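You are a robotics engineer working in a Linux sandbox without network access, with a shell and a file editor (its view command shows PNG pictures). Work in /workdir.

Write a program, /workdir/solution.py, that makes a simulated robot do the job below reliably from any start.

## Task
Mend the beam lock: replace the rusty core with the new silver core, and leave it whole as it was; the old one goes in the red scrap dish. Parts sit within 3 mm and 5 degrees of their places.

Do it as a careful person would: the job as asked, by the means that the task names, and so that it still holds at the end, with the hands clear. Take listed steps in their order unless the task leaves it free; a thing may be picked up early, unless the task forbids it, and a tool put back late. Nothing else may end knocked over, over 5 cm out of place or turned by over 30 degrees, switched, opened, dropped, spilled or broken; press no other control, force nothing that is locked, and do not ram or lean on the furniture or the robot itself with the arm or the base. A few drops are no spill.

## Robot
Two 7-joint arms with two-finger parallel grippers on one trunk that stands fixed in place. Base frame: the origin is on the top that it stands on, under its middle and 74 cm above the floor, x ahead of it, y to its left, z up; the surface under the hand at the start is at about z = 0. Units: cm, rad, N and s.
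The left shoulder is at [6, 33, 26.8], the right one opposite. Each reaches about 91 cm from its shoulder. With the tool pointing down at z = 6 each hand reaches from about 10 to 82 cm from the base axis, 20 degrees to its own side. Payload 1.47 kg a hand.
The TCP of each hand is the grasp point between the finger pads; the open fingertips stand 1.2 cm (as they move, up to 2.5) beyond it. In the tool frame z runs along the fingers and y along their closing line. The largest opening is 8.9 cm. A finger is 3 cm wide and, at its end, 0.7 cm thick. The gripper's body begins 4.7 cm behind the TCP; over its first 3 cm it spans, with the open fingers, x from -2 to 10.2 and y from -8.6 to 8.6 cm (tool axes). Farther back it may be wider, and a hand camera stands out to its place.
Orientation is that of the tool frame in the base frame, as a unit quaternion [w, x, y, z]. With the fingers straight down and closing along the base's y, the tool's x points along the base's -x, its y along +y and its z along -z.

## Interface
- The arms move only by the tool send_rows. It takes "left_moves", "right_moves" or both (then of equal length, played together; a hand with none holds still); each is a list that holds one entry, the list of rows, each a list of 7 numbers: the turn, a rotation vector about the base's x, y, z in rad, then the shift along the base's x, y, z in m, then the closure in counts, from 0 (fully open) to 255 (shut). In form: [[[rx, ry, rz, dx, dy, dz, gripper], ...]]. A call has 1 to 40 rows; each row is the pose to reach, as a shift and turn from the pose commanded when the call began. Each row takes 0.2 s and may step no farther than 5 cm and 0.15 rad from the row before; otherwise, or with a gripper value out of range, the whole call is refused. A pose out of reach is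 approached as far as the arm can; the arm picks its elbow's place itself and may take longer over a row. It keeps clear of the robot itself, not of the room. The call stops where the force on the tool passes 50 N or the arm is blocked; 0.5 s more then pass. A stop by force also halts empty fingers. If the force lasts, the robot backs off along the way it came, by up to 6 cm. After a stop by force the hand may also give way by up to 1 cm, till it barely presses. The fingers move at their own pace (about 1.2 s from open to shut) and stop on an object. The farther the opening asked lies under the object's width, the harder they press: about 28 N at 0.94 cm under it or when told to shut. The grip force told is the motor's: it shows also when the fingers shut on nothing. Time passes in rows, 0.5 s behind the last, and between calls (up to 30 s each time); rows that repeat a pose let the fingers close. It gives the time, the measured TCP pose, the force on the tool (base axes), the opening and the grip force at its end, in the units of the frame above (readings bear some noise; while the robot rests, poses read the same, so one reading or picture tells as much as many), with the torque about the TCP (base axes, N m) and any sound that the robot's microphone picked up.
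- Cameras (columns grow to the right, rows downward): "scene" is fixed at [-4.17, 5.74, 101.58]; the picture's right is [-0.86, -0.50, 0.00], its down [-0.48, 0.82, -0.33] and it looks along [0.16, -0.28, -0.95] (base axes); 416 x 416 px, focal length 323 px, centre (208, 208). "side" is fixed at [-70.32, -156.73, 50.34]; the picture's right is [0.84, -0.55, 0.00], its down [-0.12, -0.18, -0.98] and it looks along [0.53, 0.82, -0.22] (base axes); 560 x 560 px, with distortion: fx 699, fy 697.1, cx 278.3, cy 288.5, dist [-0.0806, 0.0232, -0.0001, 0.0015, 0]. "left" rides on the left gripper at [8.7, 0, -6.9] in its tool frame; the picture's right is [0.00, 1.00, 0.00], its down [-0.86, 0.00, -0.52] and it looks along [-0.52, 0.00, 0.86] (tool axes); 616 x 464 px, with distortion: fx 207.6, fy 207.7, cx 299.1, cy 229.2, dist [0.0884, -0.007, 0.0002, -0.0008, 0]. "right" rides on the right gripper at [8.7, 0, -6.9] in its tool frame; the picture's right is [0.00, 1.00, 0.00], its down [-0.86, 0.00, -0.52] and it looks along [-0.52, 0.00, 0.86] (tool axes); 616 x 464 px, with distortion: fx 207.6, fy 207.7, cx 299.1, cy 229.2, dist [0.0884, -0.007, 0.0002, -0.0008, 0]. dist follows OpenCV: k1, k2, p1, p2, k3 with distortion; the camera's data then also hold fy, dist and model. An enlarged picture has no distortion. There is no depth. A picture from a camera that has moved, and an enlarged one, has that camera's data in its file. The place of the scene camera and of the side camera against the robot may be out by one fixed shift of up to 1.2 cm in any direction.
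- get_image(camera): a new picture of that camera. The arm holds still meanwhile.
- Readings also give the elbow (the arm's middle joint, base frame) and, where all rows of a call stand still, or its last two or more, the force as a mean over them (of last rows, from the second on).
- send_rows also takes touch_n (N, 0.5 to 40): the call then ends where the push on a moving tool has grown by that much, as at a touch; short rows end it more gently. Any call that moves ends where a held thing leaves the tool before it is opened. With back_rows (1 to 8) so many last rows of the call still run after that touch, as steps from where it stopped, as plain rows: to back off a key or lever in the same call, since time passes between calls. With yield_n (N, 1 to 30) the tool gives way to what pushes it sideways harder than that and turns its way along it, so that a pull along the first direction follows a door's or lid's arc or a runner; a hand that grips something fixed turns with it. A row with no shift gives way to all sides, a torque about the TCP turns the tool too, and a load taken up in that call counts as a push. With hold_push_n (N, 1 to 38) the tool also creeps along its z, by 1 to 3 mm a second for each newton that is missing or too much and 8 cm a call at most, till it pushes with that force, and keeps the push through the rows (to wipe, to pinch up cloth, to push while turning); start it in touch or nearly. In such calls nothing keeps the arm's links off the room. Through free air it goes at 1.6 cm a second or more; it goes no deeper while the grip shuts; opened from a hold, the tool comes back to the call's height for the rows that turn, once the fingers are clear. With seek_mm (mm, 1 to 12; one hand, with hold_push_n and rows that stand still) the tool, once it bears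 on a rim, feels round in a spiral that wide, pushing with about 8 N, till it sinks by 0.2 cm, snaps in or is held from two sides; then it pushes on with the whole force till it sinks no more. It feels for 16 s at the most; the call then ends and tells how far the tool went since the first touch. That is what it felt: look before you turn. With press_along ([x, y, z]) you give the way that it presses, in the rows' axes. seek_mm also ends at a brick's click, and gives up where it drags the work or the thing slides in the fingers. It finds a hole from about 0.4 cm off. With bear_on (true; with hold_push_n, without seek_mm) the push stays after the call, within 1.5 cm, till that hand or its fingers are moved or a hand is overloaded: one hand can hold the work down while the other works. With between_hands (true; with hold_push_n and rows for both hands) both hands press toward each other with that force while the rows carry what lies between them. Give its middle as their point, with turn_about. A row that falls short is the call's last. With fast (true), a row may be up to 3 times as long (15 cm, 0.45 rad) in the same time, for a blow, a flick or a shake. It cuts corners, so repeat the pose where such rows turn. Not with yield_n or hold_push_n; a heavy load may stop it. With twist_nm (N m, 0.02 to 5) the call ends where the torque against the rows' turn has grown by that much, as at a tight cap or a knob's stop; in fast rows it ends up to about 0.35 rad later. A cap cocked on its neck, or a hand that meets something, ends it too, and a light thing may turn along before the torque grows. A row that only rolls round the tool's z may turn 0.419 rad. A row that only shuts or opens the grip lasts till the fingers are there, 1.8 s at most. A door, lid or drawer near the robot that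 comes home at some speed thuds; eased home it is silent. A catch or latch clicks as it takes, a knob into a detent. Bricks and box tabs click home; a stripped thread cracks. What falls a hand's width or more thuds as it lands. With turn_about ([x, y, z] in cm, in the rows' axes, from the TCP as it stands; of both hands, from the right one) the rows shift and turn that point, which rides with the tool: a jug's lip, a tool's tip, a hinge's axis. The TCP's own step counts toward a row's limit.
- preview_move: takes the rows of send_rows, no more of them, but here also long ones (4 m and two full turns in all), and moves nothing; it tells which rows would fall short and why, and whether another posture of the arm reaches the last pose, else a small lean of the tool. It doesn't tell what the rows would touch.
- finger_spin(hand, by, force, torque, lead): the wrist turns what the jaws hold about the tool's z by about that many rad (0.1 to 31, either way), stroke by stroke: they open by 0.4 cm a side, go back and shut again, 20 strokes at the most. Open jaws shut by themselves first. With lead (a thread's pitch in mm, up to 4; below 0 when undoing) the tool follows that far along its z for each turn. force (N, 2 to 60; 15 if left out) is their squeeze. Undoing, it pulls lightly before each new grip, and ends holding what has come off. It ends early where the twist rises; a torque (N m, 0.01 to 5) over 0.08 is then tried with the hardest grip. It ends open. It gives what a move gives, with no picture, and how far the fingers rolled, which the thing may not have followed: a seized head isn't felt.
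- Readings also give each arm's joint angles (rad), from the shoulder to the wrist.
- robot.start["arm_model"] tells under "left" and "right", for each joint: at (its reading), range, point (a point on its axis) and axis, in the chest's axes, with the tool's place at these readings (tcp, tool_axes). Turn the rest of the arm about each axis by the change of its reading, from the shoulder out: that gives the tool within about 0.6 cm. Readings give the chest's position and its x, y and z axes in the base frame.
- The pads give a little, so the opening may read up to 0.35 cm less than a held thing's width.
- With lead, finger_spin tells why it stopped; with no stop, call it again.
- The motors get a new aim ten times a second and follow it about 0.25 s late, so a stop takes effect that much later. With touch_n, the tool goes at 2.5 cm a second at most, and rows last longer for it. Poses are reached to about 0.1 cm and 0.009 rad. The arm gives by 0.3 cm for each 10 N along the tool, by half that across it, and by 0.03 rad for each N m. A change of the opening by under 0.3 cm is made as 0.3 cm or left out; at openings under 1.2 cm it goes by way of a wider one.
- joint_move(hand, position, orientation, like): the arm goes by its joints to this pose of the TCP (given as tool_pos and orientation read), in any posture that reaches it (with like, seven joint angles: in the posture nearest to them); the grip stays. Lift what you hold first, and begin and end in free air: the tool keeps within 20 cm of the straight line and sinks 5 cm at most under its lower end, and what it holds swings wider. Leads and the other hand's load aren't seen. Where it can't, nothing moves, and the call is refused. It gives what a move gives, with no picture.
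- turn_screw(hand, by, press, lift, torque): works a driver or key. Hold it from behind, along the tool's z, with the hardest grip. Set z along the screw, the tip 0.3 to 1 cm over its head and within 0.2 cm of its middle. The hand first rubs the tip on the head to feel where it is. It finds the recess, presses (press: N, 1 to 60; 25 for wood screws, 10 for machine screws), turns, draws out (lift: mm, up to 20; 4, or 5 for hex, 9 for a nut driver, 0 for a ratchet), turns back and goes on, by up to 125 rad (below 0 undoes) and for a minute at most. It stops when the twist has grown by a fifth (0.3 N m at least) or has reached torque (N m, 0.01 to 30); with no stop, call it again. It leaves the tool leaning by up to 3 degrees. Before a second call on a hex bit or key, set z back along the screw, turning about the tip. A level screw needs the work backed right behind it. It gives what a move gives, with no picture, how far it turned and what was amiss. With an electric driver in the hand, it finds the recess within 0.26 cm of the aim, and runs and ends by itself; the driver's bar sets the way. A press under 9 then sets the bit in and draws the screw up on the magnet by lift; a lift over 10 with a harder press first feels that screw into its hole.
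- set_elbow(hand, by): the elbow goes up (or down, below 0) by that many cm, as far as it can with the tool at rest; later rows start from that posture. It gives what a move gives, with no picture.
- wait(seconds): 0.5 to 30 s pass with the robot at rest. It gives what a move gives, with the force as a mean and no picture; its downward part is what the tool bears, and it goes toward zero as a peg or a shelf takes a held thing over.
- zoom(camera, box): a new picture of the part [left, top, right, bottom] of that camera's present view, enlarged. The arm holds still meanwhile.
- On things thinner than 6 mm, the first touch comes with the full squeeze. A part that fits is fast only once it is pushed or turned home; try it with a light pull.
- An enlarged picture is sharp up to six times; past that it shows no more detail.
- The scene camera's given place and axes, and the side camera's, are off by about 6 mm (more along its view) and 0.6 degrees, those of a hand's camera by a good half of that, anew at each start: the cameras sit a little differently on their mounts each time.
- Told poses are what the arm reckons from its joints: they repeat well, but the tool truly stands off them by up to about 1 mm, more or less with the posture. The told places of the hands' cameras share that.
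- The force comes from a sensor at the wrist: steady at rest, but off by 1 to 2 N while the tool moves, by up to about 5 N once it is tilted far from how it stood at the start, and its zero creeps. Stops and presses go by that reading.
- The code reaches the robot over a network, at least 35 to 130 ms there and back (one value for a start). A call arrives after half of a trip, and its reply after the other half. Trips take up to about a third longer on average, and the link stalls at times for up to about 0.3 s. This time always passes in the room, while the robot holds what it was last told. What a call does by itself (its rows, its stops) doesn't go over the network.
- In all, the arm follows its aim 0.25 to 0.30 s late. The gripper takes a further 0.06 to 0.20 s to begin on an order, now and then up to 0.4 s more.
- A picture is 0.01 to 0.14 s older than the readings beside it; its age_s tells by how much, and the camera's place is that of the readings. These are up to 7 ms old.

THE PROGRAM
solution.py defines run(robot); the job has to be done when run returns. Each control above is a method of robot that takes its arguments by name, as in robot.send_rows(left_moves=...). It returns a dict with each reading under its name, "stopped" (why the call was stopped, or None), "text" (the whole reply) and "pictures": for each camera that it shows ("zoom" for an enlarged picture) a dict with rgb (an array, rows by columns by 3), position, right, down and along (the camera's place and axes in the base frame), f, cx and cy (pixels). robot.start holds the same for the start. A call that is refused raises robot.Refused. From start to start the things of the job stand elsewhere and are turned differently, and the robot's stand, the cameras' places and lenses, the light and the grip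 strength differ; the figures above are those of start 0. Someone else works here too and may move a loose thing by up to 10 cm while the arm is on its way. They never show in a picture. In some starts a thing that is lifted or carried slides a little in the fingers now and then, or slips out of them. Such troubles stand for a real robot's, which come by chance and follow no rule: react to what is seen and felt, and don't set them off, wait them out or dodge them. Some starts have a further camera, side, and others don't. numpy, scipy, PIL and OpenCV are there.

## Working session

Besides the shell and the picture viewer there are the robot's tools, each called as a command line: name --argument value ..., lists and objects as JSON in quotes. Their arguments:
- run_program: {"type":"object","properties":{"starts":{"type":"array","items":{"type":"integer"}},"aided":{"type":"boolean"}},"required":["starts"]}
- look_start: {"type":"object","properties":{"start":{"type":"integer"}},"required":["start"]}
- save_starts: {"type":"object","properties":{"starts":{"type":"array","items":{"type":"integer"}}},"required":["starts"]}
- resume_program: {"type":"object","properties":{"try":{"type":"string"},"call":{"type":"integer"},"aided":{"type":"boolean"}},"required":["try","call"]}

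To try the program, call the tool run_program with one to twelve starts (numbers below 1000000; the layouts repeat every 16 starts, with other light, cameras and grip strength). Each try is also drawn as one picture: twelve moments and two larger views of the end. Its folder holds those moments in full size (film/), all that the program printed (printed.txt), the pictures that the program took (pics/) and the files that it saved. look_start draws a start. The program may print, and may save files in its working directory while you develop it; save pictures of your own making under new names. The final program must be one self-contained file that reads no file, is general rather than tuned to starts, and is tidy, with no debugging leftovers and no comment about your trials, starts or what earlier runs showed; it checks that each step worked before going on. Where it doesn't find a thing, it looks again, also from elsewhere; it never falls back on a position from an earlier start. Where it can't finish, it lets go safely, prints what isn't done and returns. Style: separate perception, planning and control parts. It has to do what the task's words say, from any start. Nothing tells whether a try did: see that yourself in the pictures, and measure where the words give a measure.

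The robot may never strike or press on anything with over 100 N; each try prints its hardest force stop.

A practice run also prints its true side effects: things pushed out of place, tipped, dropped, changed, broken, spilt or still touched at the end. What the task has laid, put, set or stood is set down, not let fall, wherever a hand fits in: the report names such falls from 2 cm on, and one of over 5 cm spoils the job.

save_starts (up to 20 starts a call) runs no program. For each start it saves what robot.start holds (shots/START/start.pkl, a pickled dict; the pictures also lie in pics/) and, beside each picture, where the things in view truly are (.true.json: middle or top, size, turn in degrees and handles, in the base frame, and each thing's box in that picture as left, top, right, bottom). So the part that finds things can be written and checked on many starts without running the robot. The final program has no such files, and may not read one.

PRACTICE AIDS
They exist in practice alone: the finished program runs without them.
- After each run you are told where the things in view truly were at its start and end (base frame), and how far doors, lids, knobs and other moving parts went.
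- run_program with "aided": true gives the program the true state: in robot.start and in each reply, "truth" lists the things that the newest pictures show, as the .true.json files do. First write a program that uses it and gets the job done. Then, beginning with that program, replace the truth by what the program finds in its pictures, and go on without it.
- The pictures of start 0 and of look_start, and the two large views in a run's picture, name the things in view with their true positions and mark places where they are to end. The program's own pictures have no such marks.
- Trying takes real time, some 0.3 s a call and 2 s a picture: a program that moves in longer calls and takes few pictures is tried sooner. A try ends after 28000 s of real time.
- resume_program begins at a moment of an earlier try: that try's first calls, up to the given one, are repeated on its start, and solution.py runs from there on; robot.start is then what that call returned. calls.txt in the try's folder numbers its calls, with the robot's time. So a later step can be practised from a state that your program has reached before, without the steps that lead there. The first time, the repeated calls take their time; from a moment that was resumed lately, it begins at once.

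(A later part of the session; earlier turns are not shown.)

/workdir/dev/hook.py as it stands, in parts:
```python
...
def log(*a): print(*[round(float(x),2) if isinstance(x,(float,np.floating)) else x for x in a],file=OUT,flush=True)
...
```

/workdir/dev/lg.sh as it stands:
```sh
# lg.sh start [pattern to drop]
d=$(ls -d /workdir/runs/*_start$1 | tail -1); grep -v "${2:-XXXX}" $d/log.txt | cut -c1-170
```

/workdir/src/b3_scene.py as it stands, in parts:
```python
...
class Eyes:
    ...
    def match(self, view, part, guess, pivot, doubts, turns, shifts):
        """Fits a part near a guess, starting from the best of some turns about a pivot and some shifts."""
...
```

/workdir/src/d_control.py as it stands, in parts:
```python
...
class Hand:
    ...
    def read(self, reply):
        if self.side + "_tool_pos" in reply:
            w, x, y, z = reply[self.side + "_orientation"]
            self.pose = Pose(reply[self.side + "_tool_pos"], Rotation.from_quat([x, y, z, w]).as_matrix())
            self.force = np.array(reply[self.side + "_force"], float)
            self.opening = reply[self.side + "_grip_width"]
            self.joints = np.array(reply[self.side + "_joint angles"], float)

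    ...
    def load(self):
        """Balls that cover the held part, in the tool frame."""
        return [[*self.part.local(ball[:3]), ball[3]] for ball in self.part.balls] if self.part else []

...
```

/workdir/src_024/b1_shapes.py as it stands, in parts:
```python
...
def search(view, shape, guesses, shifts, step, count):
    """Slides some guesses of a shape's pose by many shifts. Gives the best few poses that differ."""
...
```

View /workdir/start0/pics/000_left.png

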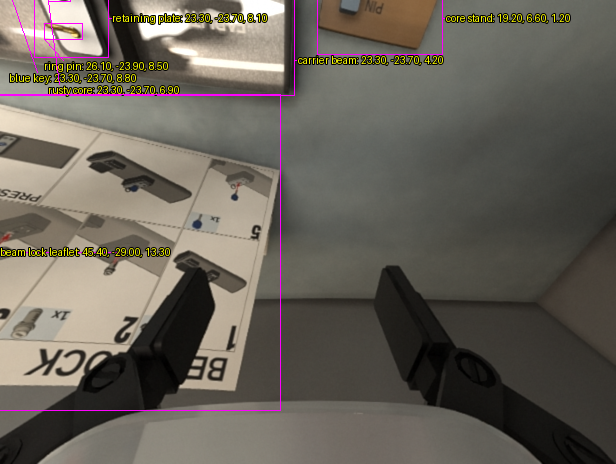

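View /workdir/start0/pics/000_side.png

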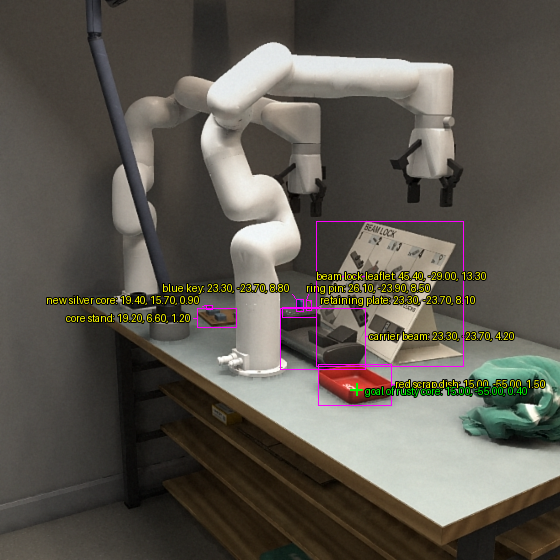

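```bash
cd /workdir; ls shots/6 shots/6/pics; python - <<'E'
import json,glob
for s in (6,0):
  T={}
  for f in glob.glob(f'shots/{s}/pics/*.true.json'):
    d=json.load(open(f)); 
    for t in (d if isinstance(d,list) else d.get('things',d)): T[t['name']]=t
  for t in T.values(): print({k:v for k,v in t.items() if k!='box'})
E
grep -n "loose_grip" -A42 src_024/c_plan.py | sed -n 1,60p
```

```text
shots/6:
pics
start.pkl

shots/6/pics:
000_left.json
000_left.png
000_left.true.json
000_right.json
000_right.png
000_right.true.json
000_scene.json
000_scene.png
000_scene.true.json
000_side.json
000_side.png
000_side.true.json
{'name': 'carrier beam', 'centre': [14.5, -4.4, 4.2], 'size': [39.6, 10.9, 8.4], 'yaw': -96.0, 'tilt': 0, 'foot_top_z': [0.0, 8.4]}
{'name': 'new silver core', 'centre': [28.3, 28.3, 0.8], 'size': [1.9, 1.9, 3.2], 'yaw': -41.0, 'tilt': 81, 'foot_top_z': [-0.6, 2.3]}
{'name': 'retaining plate', 'centre': [14.5, -4.4, 8.1], 'size': [3.4, 8.4, 0.8], 'yaw': -96.0, 'tilt': 0, 'foot_top_z': [7.7, 8.5]}
{'name': 'ring pin', 'centre': [17.3, -4.7, 8.5], 'size': [2.2, 0.7, 4.7], 'yaw': -96.0, 'tilt': 0, 'foot_top_z': [6.2, 10.9]}
{'name': 'blue key', 'centre': [14.5, -4.4, 8.8], 'size': [2.4, 0.6, 5.3], 'yaw': -96.0, 'tilt': 0, 'foot_top_z': [6.2, 11.4]}
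{'name': 'scrap dish', 'top': [18.4, -35.0, 0.4], 'size': [12.4, 9.4], 'yaw': -100.0}
{'name': 'beam lock leaflet', 'centre': [42.6, -7.1, 13.3], 'size': [42.0, 19.3, 26.5], 'yaw': -93.0, 'tilt': 0, 'foot_top_z': [0.0, 26.5]}
{'name': 'core stand', 'centre': [21.4, 27.9, 1.2], 'size': [13.0, 11.0, 2.3], 'yaw': -99.0, 'tilt': 0, 'foot_top_z': [0.0, 2.3]}
{'name': 'red scrap dish', 'centre': [18.4, -35.0, 1.5], 'size': [13.0, 10.0, 3.0], 'yaw': -100.0, 'tilt': 0, 'foot_top_z': [0.0, 3.0]}
{'name': 'carrier beam', 'centre': [23.3, -23.7, 4.2], 'size': [39.6, 10.9, 8.4], 'yaw': -94.0, 'tilt': 0, 'foot_top_z': [0.0, 8.4]}
{'name': 'new silver core', 'centre': [19.4, 15.7, 0.9], 'size': [1.9, 1.9, 3.2], 'yaw': 140.0, 'tilt': 81, 'foot_top_z': [-0.7, 2.4]}
{'name': 'retaining plate', 'centre': [23.3, -23.7, 8.1], 'size': [3.4, 8.4, 0.8], 'yaw': -94.0, 'tilt': 0, 'foot_top_z': [7.7, 8.5]}
{'name': 'ring pin', 'centre': [26.1, -23.9, 8.5], 'size': [2.2, 0.7, 4.7], 'yaw': -94.0, 'tilt': 0, 'foot_top_z': [6.2, 10.9]}
{'name': 'blue key', 'centre': [23.3, -23.7, 8.8], 'size': [2.4, 0.6, 5.3], 'yaw': -94.0, 'tilt': 0, 'foot_top_z': [6.2, 11.4]}
{'name': 'rusty core', 'centre': [23.3, -23.7, 6.9], 'size': [1.9, 1.9, 3.2], 'yaw': -94.0, 'tilt': 0, 'foot_top_z': [5.3, 8.5]}
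{'name': 'scrap dish', 'top': [15.0, -55.0, 0.4], 'size': [12.4, 9.4], 'yaw': -97.0}
{'name': 'beam lock leaflet', 'centre': [45.4, -29.0, 13.3], 'size': [42.0, 19.3, 26.5], 'yaw': -102.0, 'tilt': 0, 'foot_top_z': [0.0, 26.5]}
{'name': 'core stand', 'centre': [19.2, 6.6, 1.2], 'size': [13.0, 11.0, 2.3], 'yaw': -100.0, 'tilt': 0, 'foot_top_z': [0.0, 2.3]}
{'name': 'red scrap dish', 'centre': [15.0, -55.0, 1.5], 'size': [13.0, 10.0, 3.0], 'yaw': -97.0, 'tilt': 0, 'foot_top_z': [0.0, 3.0]}
361:    def loose_grips(part):
362-        """Ways to take a part that lies about: the tool's pose, the width, and the kind of hold that it gives."""
363-        axis = part.pose.rot[:, 2 if part.stem else 1]
364-        frame = Pose.level(*part.pose.pos[:2], 0, np.arctan2(axis[1], axis[0]))
365-        points = frame.local(part.pose(part.shape.points))
366-        (first, _, lowest), (last, _, _) = points.min(0), points.max(0)
367-        if part.stem:
368-            ways = [(part.stem[0] - back, 0, 0, 0, part.stem[1], Hold.END) for back in (1.5, 1.8, 2.1)]
369-        else:
370-            ways = [(along, 0, 0, 0, part.width, Hold.END) for along in (-3.6, 3.6) if not part.upright]
371-        for middle, lean in itertools.product(np.arange(first + 1, last + 0.7, 0.6), (0, -0.45, 0.45)):
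372-            near = np.abs(points[:, 0] - middle) < (0.8 if lean else 1.6)
373-            ways.append((middle, 0, 0, lean, 2 * np.abs(points[near, 1]).max(), Hold.BODY))
374-        ways += [((first + last) / 2, aside, np.pi / 2, 0, last - first, Hold.BODY) for aside in (0, -1.1, 1.1)]
375-        for (along, aside, turn, lean, width, hold), half_turn in itertools.product(ways, (0, np.pi)):
376-            low_point = Pose([along, aside, lowest + 0.1], spin(UP, turn + half_turn) @ DOWN).turned(Y, lean)
377-            yield frame @ low_point @ Pose([1.3 * np.sign(lean), 0, -fingertip(width)]), width, hold
378-
379:    def loose_grip(self, part, to_hand_over):
380-        """The hand and the grip that have room at a lying part; if it can be, one that lets the other hand take it."""
381-        ranked, middle = [], part.pose([0, 0, part.length / 2])
382:        for tool, width, hold in self.loose_grips(part):
383-            room = self.elbow_room(part, tool, width)
384-            rank = (min(room, 0.3) - 0.04 * np.linalg.norm((tool.pos - middle)[:2]) - 2 * (1 + tool.rot[2, 2]) - 0.03 * width
385-                    - 0.1 * (tool.rot[:, 0] @ part.pose.rot[:, 2] > 0.5) + (hold is Hold.END and to_hand_over and room > 0.15))
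386-            if room > -0.1:
387-                ranked.append((rank, tool, width, hold))
388-        options = []
389-        for rank, tool, width, hold in sorted(ranked, key=lambda entry: -entry[0])[:30]:
390-            if options and rank + 1.1 < max(entry[0] for entry in options) + 0.1:
391-                break
392-            for side in SIDES:
393-                merit = self.merit(side, approach(tool), width + SPARE_OPENING)
394-                if merit > -0.1:
395-                    options.append((rank + 3 * min(merit, 0.35) + 0.05 * merit, side, tool, width, hold))
396-        if not options:
397-            raise Failure(f"the fingers find no room at the {part.name}")
398-        return max(options, key=lambda entry: entry[0])[1:]
399-
400-    def bare_spot(self, hand, radius):
401-        """A pose of the tool, at the slant at which it took its part, over a spot with room for a radius around it."""
402-        spots = grid(60, 2) + [0, self.room.scene.lock.pose.pos[1], 0]
403-        spots = spots[(spots[:, 0] > 12) & (spots[:, 0] < 48)]
404-        columns = np.min([np.linalg.norm((spots - arm.shoulder)[:, :2], axis=1) for arm in self.arms.values()], 0)
405-        room = np.minimum(self.room.distance(spots + 0.5 * UP, floor=False), columns - 8)
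406-        cost = np.linalg.norm((spots - hand.pose.pos)[:, :2], axis=1) + 15 * np.maximum(radius + 2 - room, 0)
407-        options, tried = [], []
408-        for k in np.argsort(cost):
409-            if len(tried) < 12 and all(np.linalg.norm(spots[k] - old) > 5 for old in tried):
410-                tried.append(spots[k])
411-                for yaw in np.array([0, 1, -1, 2, -2, 3, -3, 4]) * np.pi / 4:
412-                    tool = Pose(spots[k] + 2.7 * UP, spin(UP, yaw) @ hand.slant)
413-                    options.append((self.ease(hand, approach(tool)) - 0.005 * cost[k] - 0.02 * abs(yaw), tool))
414-                    if options[-1][0] > 0.9 - 0.005 * cost[k]:
415-                        return tool
416-        return max(options, key=lambda entry: entry[0])[1]
417-
418-    def lookout(self, point, height, hands):
419-        """A hand and a pose of its tool from which its camera looks down on a point."""
420-        options = []
```

```bash
cd /workdir; sh dev/lg.sh 196 'glided\|changed by as\|letters\|worth\|by joints\|discover' | sed -n '/fit the new core/,$p' | cut -c1-140 | head -40; echo; sh dev/lg.sh 200 'glided\|changed by as\|letters\|worth\|by joints\|discover' | sed -n '/fit the plate/,/fit the ring/p' | cut -c1-140 | head -70
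```

```text
fit the new core
   [38] locate l new core 0.71 err [0.18 0.   0.06] yaw -87.5 tilt 80.4/80
  pick left [ 0.15  1.92 -0.3 ] -1.0 1.2 Hold.END
   closing [-0.02 -0.02  0.04] None
   STOP 365 joint_move stopped (left hand): the held thing left the tool; the commanded pose is now the measured one
   jm stopped (left hand): the held thing left the tool; the commanded pose is now the measured one [-0.27  0.15 -0.48  0.71 -0.39 -0.95 -0.
  TROUBLE the new core left the fingers
   [63] locate r new core 0.38 err [-28.     3.27   0.37] yaw 100.7 tilt 1.3/81
  TROUBLE the new core is not where it was
   [69] resolve r new core 0 
   [70] resolve r new core 0 
   [75] locate l new core 0.34 err [-26.77   2.25   0.42] yaw 9.8 tilt 0.8/81
  TROUBLE the new core is not where it was
   [81] locate l new core 0.38 err [-26.     2.92   0.36] yaw -145.3 tilt 0.6/81
  TROUBLE the new core is not where it was
   [88] resolve l new core 0 
   [89] resolve l new core 0 
   [94] locate r new core 0.41 err [-26.02   4.39   0.37] yaw -37.2 tilt 1.5/81
  TROUBLE the new core is not where it was
   [99] resolve r new core 0 
   [100] resolve r new core 0 
   [105] locate l new core 0.34 err [-26.8    4.63   0.36] yaw -174.7 tilt 2.6/81
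  TROUBLE the new core is not where it was
   [114] resolve l new core 0 
   [115] resolve l new core 0 
   [116] resolve l new core 0.29 err [-34.96  -7.27   4.18] yaw 119.7 tilt 176.8/81
   [117] resolve l new core 0.29 err [-34.96  -7.27   4.18] yaw 119.7 tilt 176.8/81
   [125] locate l new core 0.32 err [-26.05   2.62   0.39] yaw 36.9 tilt 1.3/81
  TROUBLE the new core is not where it was
   [132] resolve l new core 0 
   [133] resolve l new core 0 
   [139] locate l new core 0.37 err [-26.2    2.39   0.38] yaw 24.6 tilt 0.2/81
  TROUBLE the new core is not where it was
   [149] resolve l new core 0 
   [150] resolve l new core 0 
   [155] locate r new core 0.32 err [-25.55   3.64   0.38] yaw -82.1 tilt 0.5/81
  TROUBLE the new core is not where it was
   [160] resolve r new core 0 
   [161] resolve r new core 0 
   [169] resolve r new core 0 

fit the plate
   [59] locate l plate 0.8 err [ 0.01 -0.06 -0.02] yaw -0.2 tilt 1.5/0
   closing [0.03 0.01 0.02] None
  pulled plate left [ 1.7  0.4 -4.3] 
   [60] locate l beam lock 0.55 err [-0.03  0.04] yaw 0.2 tilt 0.0/0
   [61] hold l plate 0.37 err [-0.   -0.02  0.16] yaw -0.2 tilt 1.8/5
   touch [0.  0.1 0.2] 1.58
   press [0.4 0.4 5.9] 1.22 
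  insert plate [0. 0.] 0.46 
   [62] hold l plate 0.55 err [-0.28  0.05  0.33] yaw -1.0 tilt 2.1/4
   touch [ 0.1 -0.4  0.6] 1.91
   press [-0.1  0.7  5.5] 1.91 
  insert plate [0. 0.] 1.11 
   touch [-0.5  0.1  0.3] 1.87
   press [-0.1  0.3  6.1] 1.29 
  insert plate [0.14 0.  ] 0.49 
   touch [-0.2 -0.3  0.4] 1.96
   press [-0.1  0.7  5.3] 1.96 
  insert plate [-0.14  0.  ] 1.16 
   touch [0.3 0.4 0.5] 1.93
   press [-0.5  2.2  6.8] 1.93 
  insert plate [0.   0.14] 1.14 
   touch [ 0.3 -0.3  0.8] 1.96
   press [-0.2  1.5  5.1] 1.96 
  insert plate [ 0.   -0.14] 1.16 
   touch [-0.1  0.2 -0.2] 1.62
   press [-0.7  1.9  5.4] 1.27 
  insert plate [0.28 0.  ] 0.49 
   touch [0.4 0.1 0.7] 1.96
   press [-1.   2.9  6.6] 1.95 
  insert plate [-0.28  0.  ] 1.15 
   touch [-0.1  0.1  0.4] 1.94
   press [-1.1  2.4  6.8] 1.94 
  insert plate [0.14 0.14] 1.14 
   touch [0.  0.3 0.7] 1.96
   press [-0.9  2.6  6.7] 1.95 
  insert plate [-0.14 -0.14] 1.15 
   touch [ 0.  -0.1  0.7] 1.94
   press [-0.4  0.9  5.8] 1.94 
  insert plate [ 0.14 -0.14] 1.14 
   touch [0.2 0.1 0.8] 1.95
   press [-0.1  1.   5.6] 1.95 
  insert plate [-0.14  0.14] 1.15 
   touch [0.3 0.7 0.7] 1.85
   press [-0.5  1.4  5.5] 1.28 
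  insert plate [0.42 0.  ] 0.5 
   touch [ 0.2 -0.1  0.6] 1.98
   press [-0.2  0.6  5.4] 1.98 
  insert plate [-0.42  0.  ] 1.18 
   touch [ 0.2 -0.3  0.7] 1.92
   press [-0.2  0.7  5.8] 1.92 
  insert plate [0.   0.28] 1.12 
   touch [ 0.2 -0.6  0.6] 1.94
   press [-0.4  0.2  5.2] 1.93 
  insert plate [ 0.   -0.28] 1.13 
  TROUBLE the plate doesn't find its hole
   [63] locate l beam lock 0.81 err [0.01 0.02] yaw 0.0 tilt 0.0/0
   [64] hold l plate 0.61 err [-0.18 -0.03  0.22] yaw -0.2 tilt 0.0/2
   touch [0.1 0.3 0.9] 1.91
   press [-0.2  0.7  5.8] 1.91 
  insert plate [0. 0.] 1.11 
   [65] hold l plate 0.77 err [ 0.02  0.03 -0.12] yaw -0.4 tilt 2.2/2
   touch [-0.1 -0.2  0.8] 0.94
   press [-0.7  0.6  6.1] 0.93 
  insert plate [0. 0.] 0.14 
   press [-0.8  2.6 18.5] 0.81 
   touch [0.  0.  0.8] 0.7
   press [-0.3  0.7  5.6] 0.68 
   press [-0.9  2.4 23.2] 0.54 snap
   [66] locate l beam lock 0.8 err [-0.03  0.04] yaw 0.1 tilt 0.0/0
```

```bash
cd /workdir; sh dev/lg.sh 195 'glided\|changed by as\|letters\|worth\|by joints\|discover' | sed -n '/fit the plate/,/fit the ring/p' | cut -c1-140 | tail -12; grep -n "pop" runs/031_start195/replies.txt | cut -c1-60 | tail -2; n=$(grep -n "pop" runs/031_start195/replies.txt | tail -1 | cut -d: -f1); sed -n "$((n-16)),$((n+6))p" runs/031_start195/replies.txt | sed 's/_orientation=\[[^]]*\]//; s/_joint angles=\[[^]]*\]//; s/right_//g; s/left_//g' | cut -c1-200; grep -h "press \[" runs/0{2[4-9],3?}_*/log.txt | awk '{print}' | grep -v " [0-9]\.[0-9]*\]" | sort | uniq | wc -l
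```

```text
   press [-0.7  2.8  6.9] 0.98 
  insert plate [0. 0.] 0.19 
   press [-0.8  2.2 19.7] 0.85 
   touch [-0.2  0.2  1.1] 0.75
   press [-1.   2.4  7.1] 0.73 
   press [-1.9  5.2 23.8] 0.54 snap
   STOP 364 send_rows stopped in row 1 (left hand): the held thing left the tool; the commanded pose is now the measured one
   rows stopped in row 1 (left hand): the held thing left the tool; the commanded pose is now the measured one []
   [50] locate l beam lock 0.77 err [0.03 0.06] yaw -0.8 tilt 0.0/0
   [51] seat l plate 0.86 err [0.01 0.05 0.12] yaw -0.1 tilt 0.4/0
  seated 0.07 0.01 snappopsnap
fit the ring pin
183:184 send_rows t=258.7 right_tool_pos=[23.48, -13.75, 11.
363:364 send_rows t=515.1 stopped=stopped in row 1 (left han
348 send_rows t=500.1 tool_pos=[23.54, -13.83, 11.17] left force=[-0.4, 0.3, 2.5] moment=[0.05, -0.01, 0.01] grip_width=1.93 grip_force=0.1 left left joints allow a turn about the tool's z of=[1.396, 
349 send_rows t=501.0 tool_pos=[23.54, -13.83, 11.16] left force=[-0.6, 1.3, 4.6] moment=[0.09, 0.03, 0.01] grip_width=1.93 grip_force=0.1 left left joints allow a turn about the tool's z of=[1.396, -
350 send_rows t=501.9 tool_pos=[23.54, -13.84, 11.16] left force=[-1.2, 2.2, 6.6] moment=[0.12, -0.01, 0.01] grip_width=1.93 grip_force=0.3 left left joints allow a turn about the tool's z of=[1.396, 
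351 send_rows t=502.8 tool_pos=[23.55, -13.83, 11.15] left force=[-1.4, 1.4, 7.8] moment=[0.11, 0.01, 0.01] grip_width=1.93 grip_force=0.8 left left joints allow a turn about the tool's z of=[1.396, -
352 send_rows t=503.6 tool_pos=[23.54, -13.83, 11.15] left force=[-0.3, 1.6, 9.2] moment=[0.13, 0.02, 0.01] grip_width=1.93 grip_force=0.4 left left joints allow a turn about the tool's z of=[1.396, -
353 send_rows t=504.5 tool_pos=[23.53, -13.84, 11.14] left force=[-0.6, 2.4, 10.8] moment=[0.13, 0.01, 0.01] grip_width=1.93 grip_force=0.9 left left joints allow a turn about the tool's z of=[1.396, 
354 send_rows t=505.4 tool_pos=[23.53, -13.83, 11.14] left force=[-0.9, 1.7, 12.1] moment=[0.15, 0.01, 0.01] grip_width=1.93 grip_force=0.7 left left joints allow a turn about the tool's z of=[1.396, 
355 send_rows t=506.2 tool_pos=[23.54, -13.83, 11.13] left force=[-1.1, 2.4, 13.8] moment=[0.15, 0.03, 0.01] grip_width=1.93 grip_force=1.1 left left joints allow a turn about the tool's z of=[1.396, 
356 send_rows t=507.1 tool_pos=[23.54, -13.82, 11.13] left force=[-1.4, 1.7, 15.0] moment=[0.15, 0.04, 0.01] grip_width=1.93 grip_force=0.6 left left joints allow a turn about the tool's z of=[1.396, 
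357 send_rows t=508.0 tool_pos=[23.54, -13.83, 11.11] left force=[-0.5, 2.1, 16.3] moment=[0.15, 0.03, 0.01] grip_width=1.93 grip_force=0.7 left left joints allow a turn about the tool's z of=[1.396, 
358 send_rows t=508.9 tool_pos=[23.54, -13.82, 11.11] left force=[-0.8, 1.3, 17.3] moment=[0.13, 0.02, 0.01] grip_width=1.93 grip_force=0.9 left left joints allow a turn about the tool's z of=[1.396, 
359 send_rows t=509.7 tool_pos=[23.54, -13.82, 11.1] left force=[-1.0, 1.9, 18.9] moment=[0.13, 0.01, 0.01] grip_width=1.95 grip_force=1.0 left left joints allow a turn about the tool's z of=[1.396, -
360 send_rows t=510.6 tool_pos=[23.54, -13.84, 11.08] left force=[-1.3, 2.7, 20.4] moment=[0.16, 0.03, 0.01] grip_width=2.0 grip_force=2.1 left left joints allow a turn about the tool's z of=[1.396, -
361 send_rows t=511.5 tool_pos=[23.54, -13.82, 11.08] left force=[-1.3, 1.5, 20.2] moment=[0.12, 0.02, 0.01] grip_width=1.95 grip_force=1.3 left left joints allow a turn about the tool's z of=[1.396, 
362 send_rows t=512.3 tool_pos=[23.54, -13.74, 11.02] left force=[-1.3, 2.1, 21.6] moment=[0.22, 0.12, 0.01] grip_width=2.0 grip_force=2.0 left left joints allow a turn about the tool's z of=[1.396, -
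363 send_rows t=514.0 tool_pos=[23.51, -13.6, 10.97] left force=[-2.0, 4.9, 23.5] moment=[0.33, 0.25, 0.02] grip_width=2.2 grip_force=1.8 left left joints allow a turn about the tool's z of=[1.396, -5
364 send_rows t=515.1 stopped=stopped in row 1 (left hand): the held thing left the tool; the commanded pose is now the measured one tool_pos=[23.53, -13.57, 11.03] left force=[0.0, 0.1, 2.0] moment=[
365 send_rows t=516.4 tool_pos=[23.54, -13.8, 14.05] left force=[-0.2, -0.1, -0.4] moment=[0.02, -0.03, 0.0] grip_width=1.93 grip_force=0.0 left left joints allow a turn about the tool's z of=[1.396, 
366 send_rows t=517.5 tool_pos=[23.57, -13.82, 17.03] left force=[-0.1, -0.1, -0.1] moment=[0.03, -0.02, 0.0] grip_width=1.93 grip_force=0.0 left left joints allow a turn about the tool's z of=[1.222,
367 send_rows t=519.3 tool_pos=[23.56, -13.85, 17.07] left force=[-0.1, -0.1, -0.3] mean force=[-0.17, -0.21, -0.21] moment=[0.02, -0.01, 0.0] grip_width=5.45 grip_force=0.1 left left joints allow a t
368 zoom t=None 4.35 times; it has an f, cx and cy of its own=
369 zoom t=None 4.39 times; it has an f, cx and cy of its own=
370 send_rows t=523.1 tool_pos=[47.1, -30.48, 42.94] right force=[-0.4, 0.3, 0.1] mean force=[-0.22, 0.59, -0.08] moment=[-0.03, -0.04, 0.0] grip_width=1.75 grip_force=0.0 right right joints allow a t
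51
```

```bash
cd /workdir; python - <<'E'
import glob,re,collections
D=collections.defaultdict(list)
for f in sorted(glob.glob('runs/0[1-9]*_start*/log.txt')):
    L=open(f).read().split('\n'); cur=None; seq=[]
    for l in L:
        m=re.match(r'\s+insert (.*?) \[',l)
        if m: cur=m.group(1); seq=[]
        m=re.match(r'\s+press \[(.*?)\] (\S+) ?(\w*)',l)
        if m and cur: seq.append(f"{float(m.group(1).split()[2]):.0f}{'s' if m.group(3)=='snap' else m.group(3)}")
        if l.startswith('  seated') and cur: D[cur].append(f.split('start')[1][:-8]+':'+'/'.join(seq)); cur=None
for k,v in D.items(): print(k,' '.join(v[-32:]))
P=collections.defaultdict(list)
for f in sorted(glob.glob('runs/0[2-9]*_start*/log.txt')):
    for l in open(f):
        m=re.match(r'\s+pulled (.*?) (left|right) \[(.*?)\] ?(\w*)',l)
        if m: P[m.group(1)].append(m.group(4) or '-')
print({k:collections.Counter(v) for k,v in P.items()})
E
```

```text
new core 2:6/6/7/6/10s 1:5s 3:7s 176:6s 180:6s 189:10s 192:11s 207:9s 194:12s 195:9s 197:8s 195:12s 200:13s 201:12s
plate 1:19/6/25s 3:19/7/19s 176:18/6/23s 180:18/6/27s 189:18/6/22s 192:20/5/28s 207:19/7/20s 194:19/6/22s 195:20/6/22s 197:19/5/25s 195:20/7/24s 200:18/6/23s 201:20/8/28s
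ring pin 1:6s 3:8s 176:9s 180:5s 189:8s 192:6s 207:6s 194:9s 197:8s 195:13s 200:12s 201:12s
key 1:0s 3:-2s 176:-1s 180:-2s 189:-3s 192:0s 207:-2s 194:-2s 197:-3s 195:13s 200:12s 201:13s
{'key': Counter({'-': 41}), 'ring pin': Counter({'-': 40, 'pop': 1}), 'plate': Counter({'pop': 23, '-': 19}), 'rusty core': Counter({'pop': 22, '-': 3}), 'new core': Counter({'-': 1})}
```

```bash
cd /workdir; python - <<'E'
import glob,re,collections
for d in sorted(glob.glob('runs/0[2-9]*_start*')):
    try: R=open(d+'/replies.txt').read().split('\n')
    except: continue
    lg=open(d+'/log.txt').read()
    out=[]
    for i,l in enumerate(R):
        if 'left the tool' in l:
            side=re.search(r'\((left|right) hand',l).group(1); t=float(re.search(r't=([\d.]+)',l).group(1))
            p=re.search(side+r'_tool_pos=(\[.*?\])',l).group(1)
            # time since grip
            j=i-1; t0=None
            while j>0:
                m=re.search(side+r'_grip_force=([\d.]+)',R[j])
                if m:
                    if float(m.group(1))<8: break
                    t0=float(re.search(r't=([\d.]+)',R[j]).group(1)); w=re.search(side+r'_grip_width=([\d.]+)',R[j]).group(1)
                j-=1
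            if t0: out.append(f"{l.split()[1][:5]} w{w} dt{t-t0:.1f} z{eval(p)[2]:.0f}")
    print(d[5:],len(re.findall(r'by joints \w+ (?!None)',lg)),collections.Counter(re.findall(r'by joints \w+ (?!None)(\w+)',lg)).most_common(),out)
E
```

```text
027_start192 4 [('key', 2), ('new', 2)] []
027_start193 0 [] []
027_start196 0 [] []
027_start207 2 [('new', 1), ('ring', 1)] []
028_start193 0 [] ['send_ w0.6 dt5.8 z19', 'send_ w1.48 dt6.1 z16']
028_start194 5 [('key', 2), ('ring', 2), ('new', 1)] []
028_start195 6 [('rusty', 3), ('plate', 2), ('ring', 1)] []
028_start196 0 [] ['send_ w1.49 dt7.5 z24']
028_start197 12 [('ring', 6), ('key', 5), ('new', 1)] []
028_start198 6 [('rusty', 5), ('ring', 1)] ['send_ w0.24 dt13.3 z9', 'send_ w3.4 dt3.7 z15', 'send_ w3.4 dt10.7 z9']
030_start6 0 [] []
031_start195 5 [('ring', 2), ('plate', 2), ('key', 1)] []
031_start196 3 [('key', 1), ('rusty', 1), ('new', 1)] ['send_ w0.24 dt7.4 z18']
031_start198 1 [('rusty', 1)] ['send_ w1.48 dt1.5 z7', 'send_ w1.24 dt3.4 z16']
031_start199 1 [('ring', 1)] []
031_start200 2 [('new', 1), ('plate', 1)] ['send_ w0.24 dt11.5 z9', 'send_ w3.41 dt2.5 z11', 'send_ w3.41 dt7.3 z16', 'send_ w1.25 dt3.8 z16']
031_start201 6 [('new', 4), ('key', 2)] []
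```

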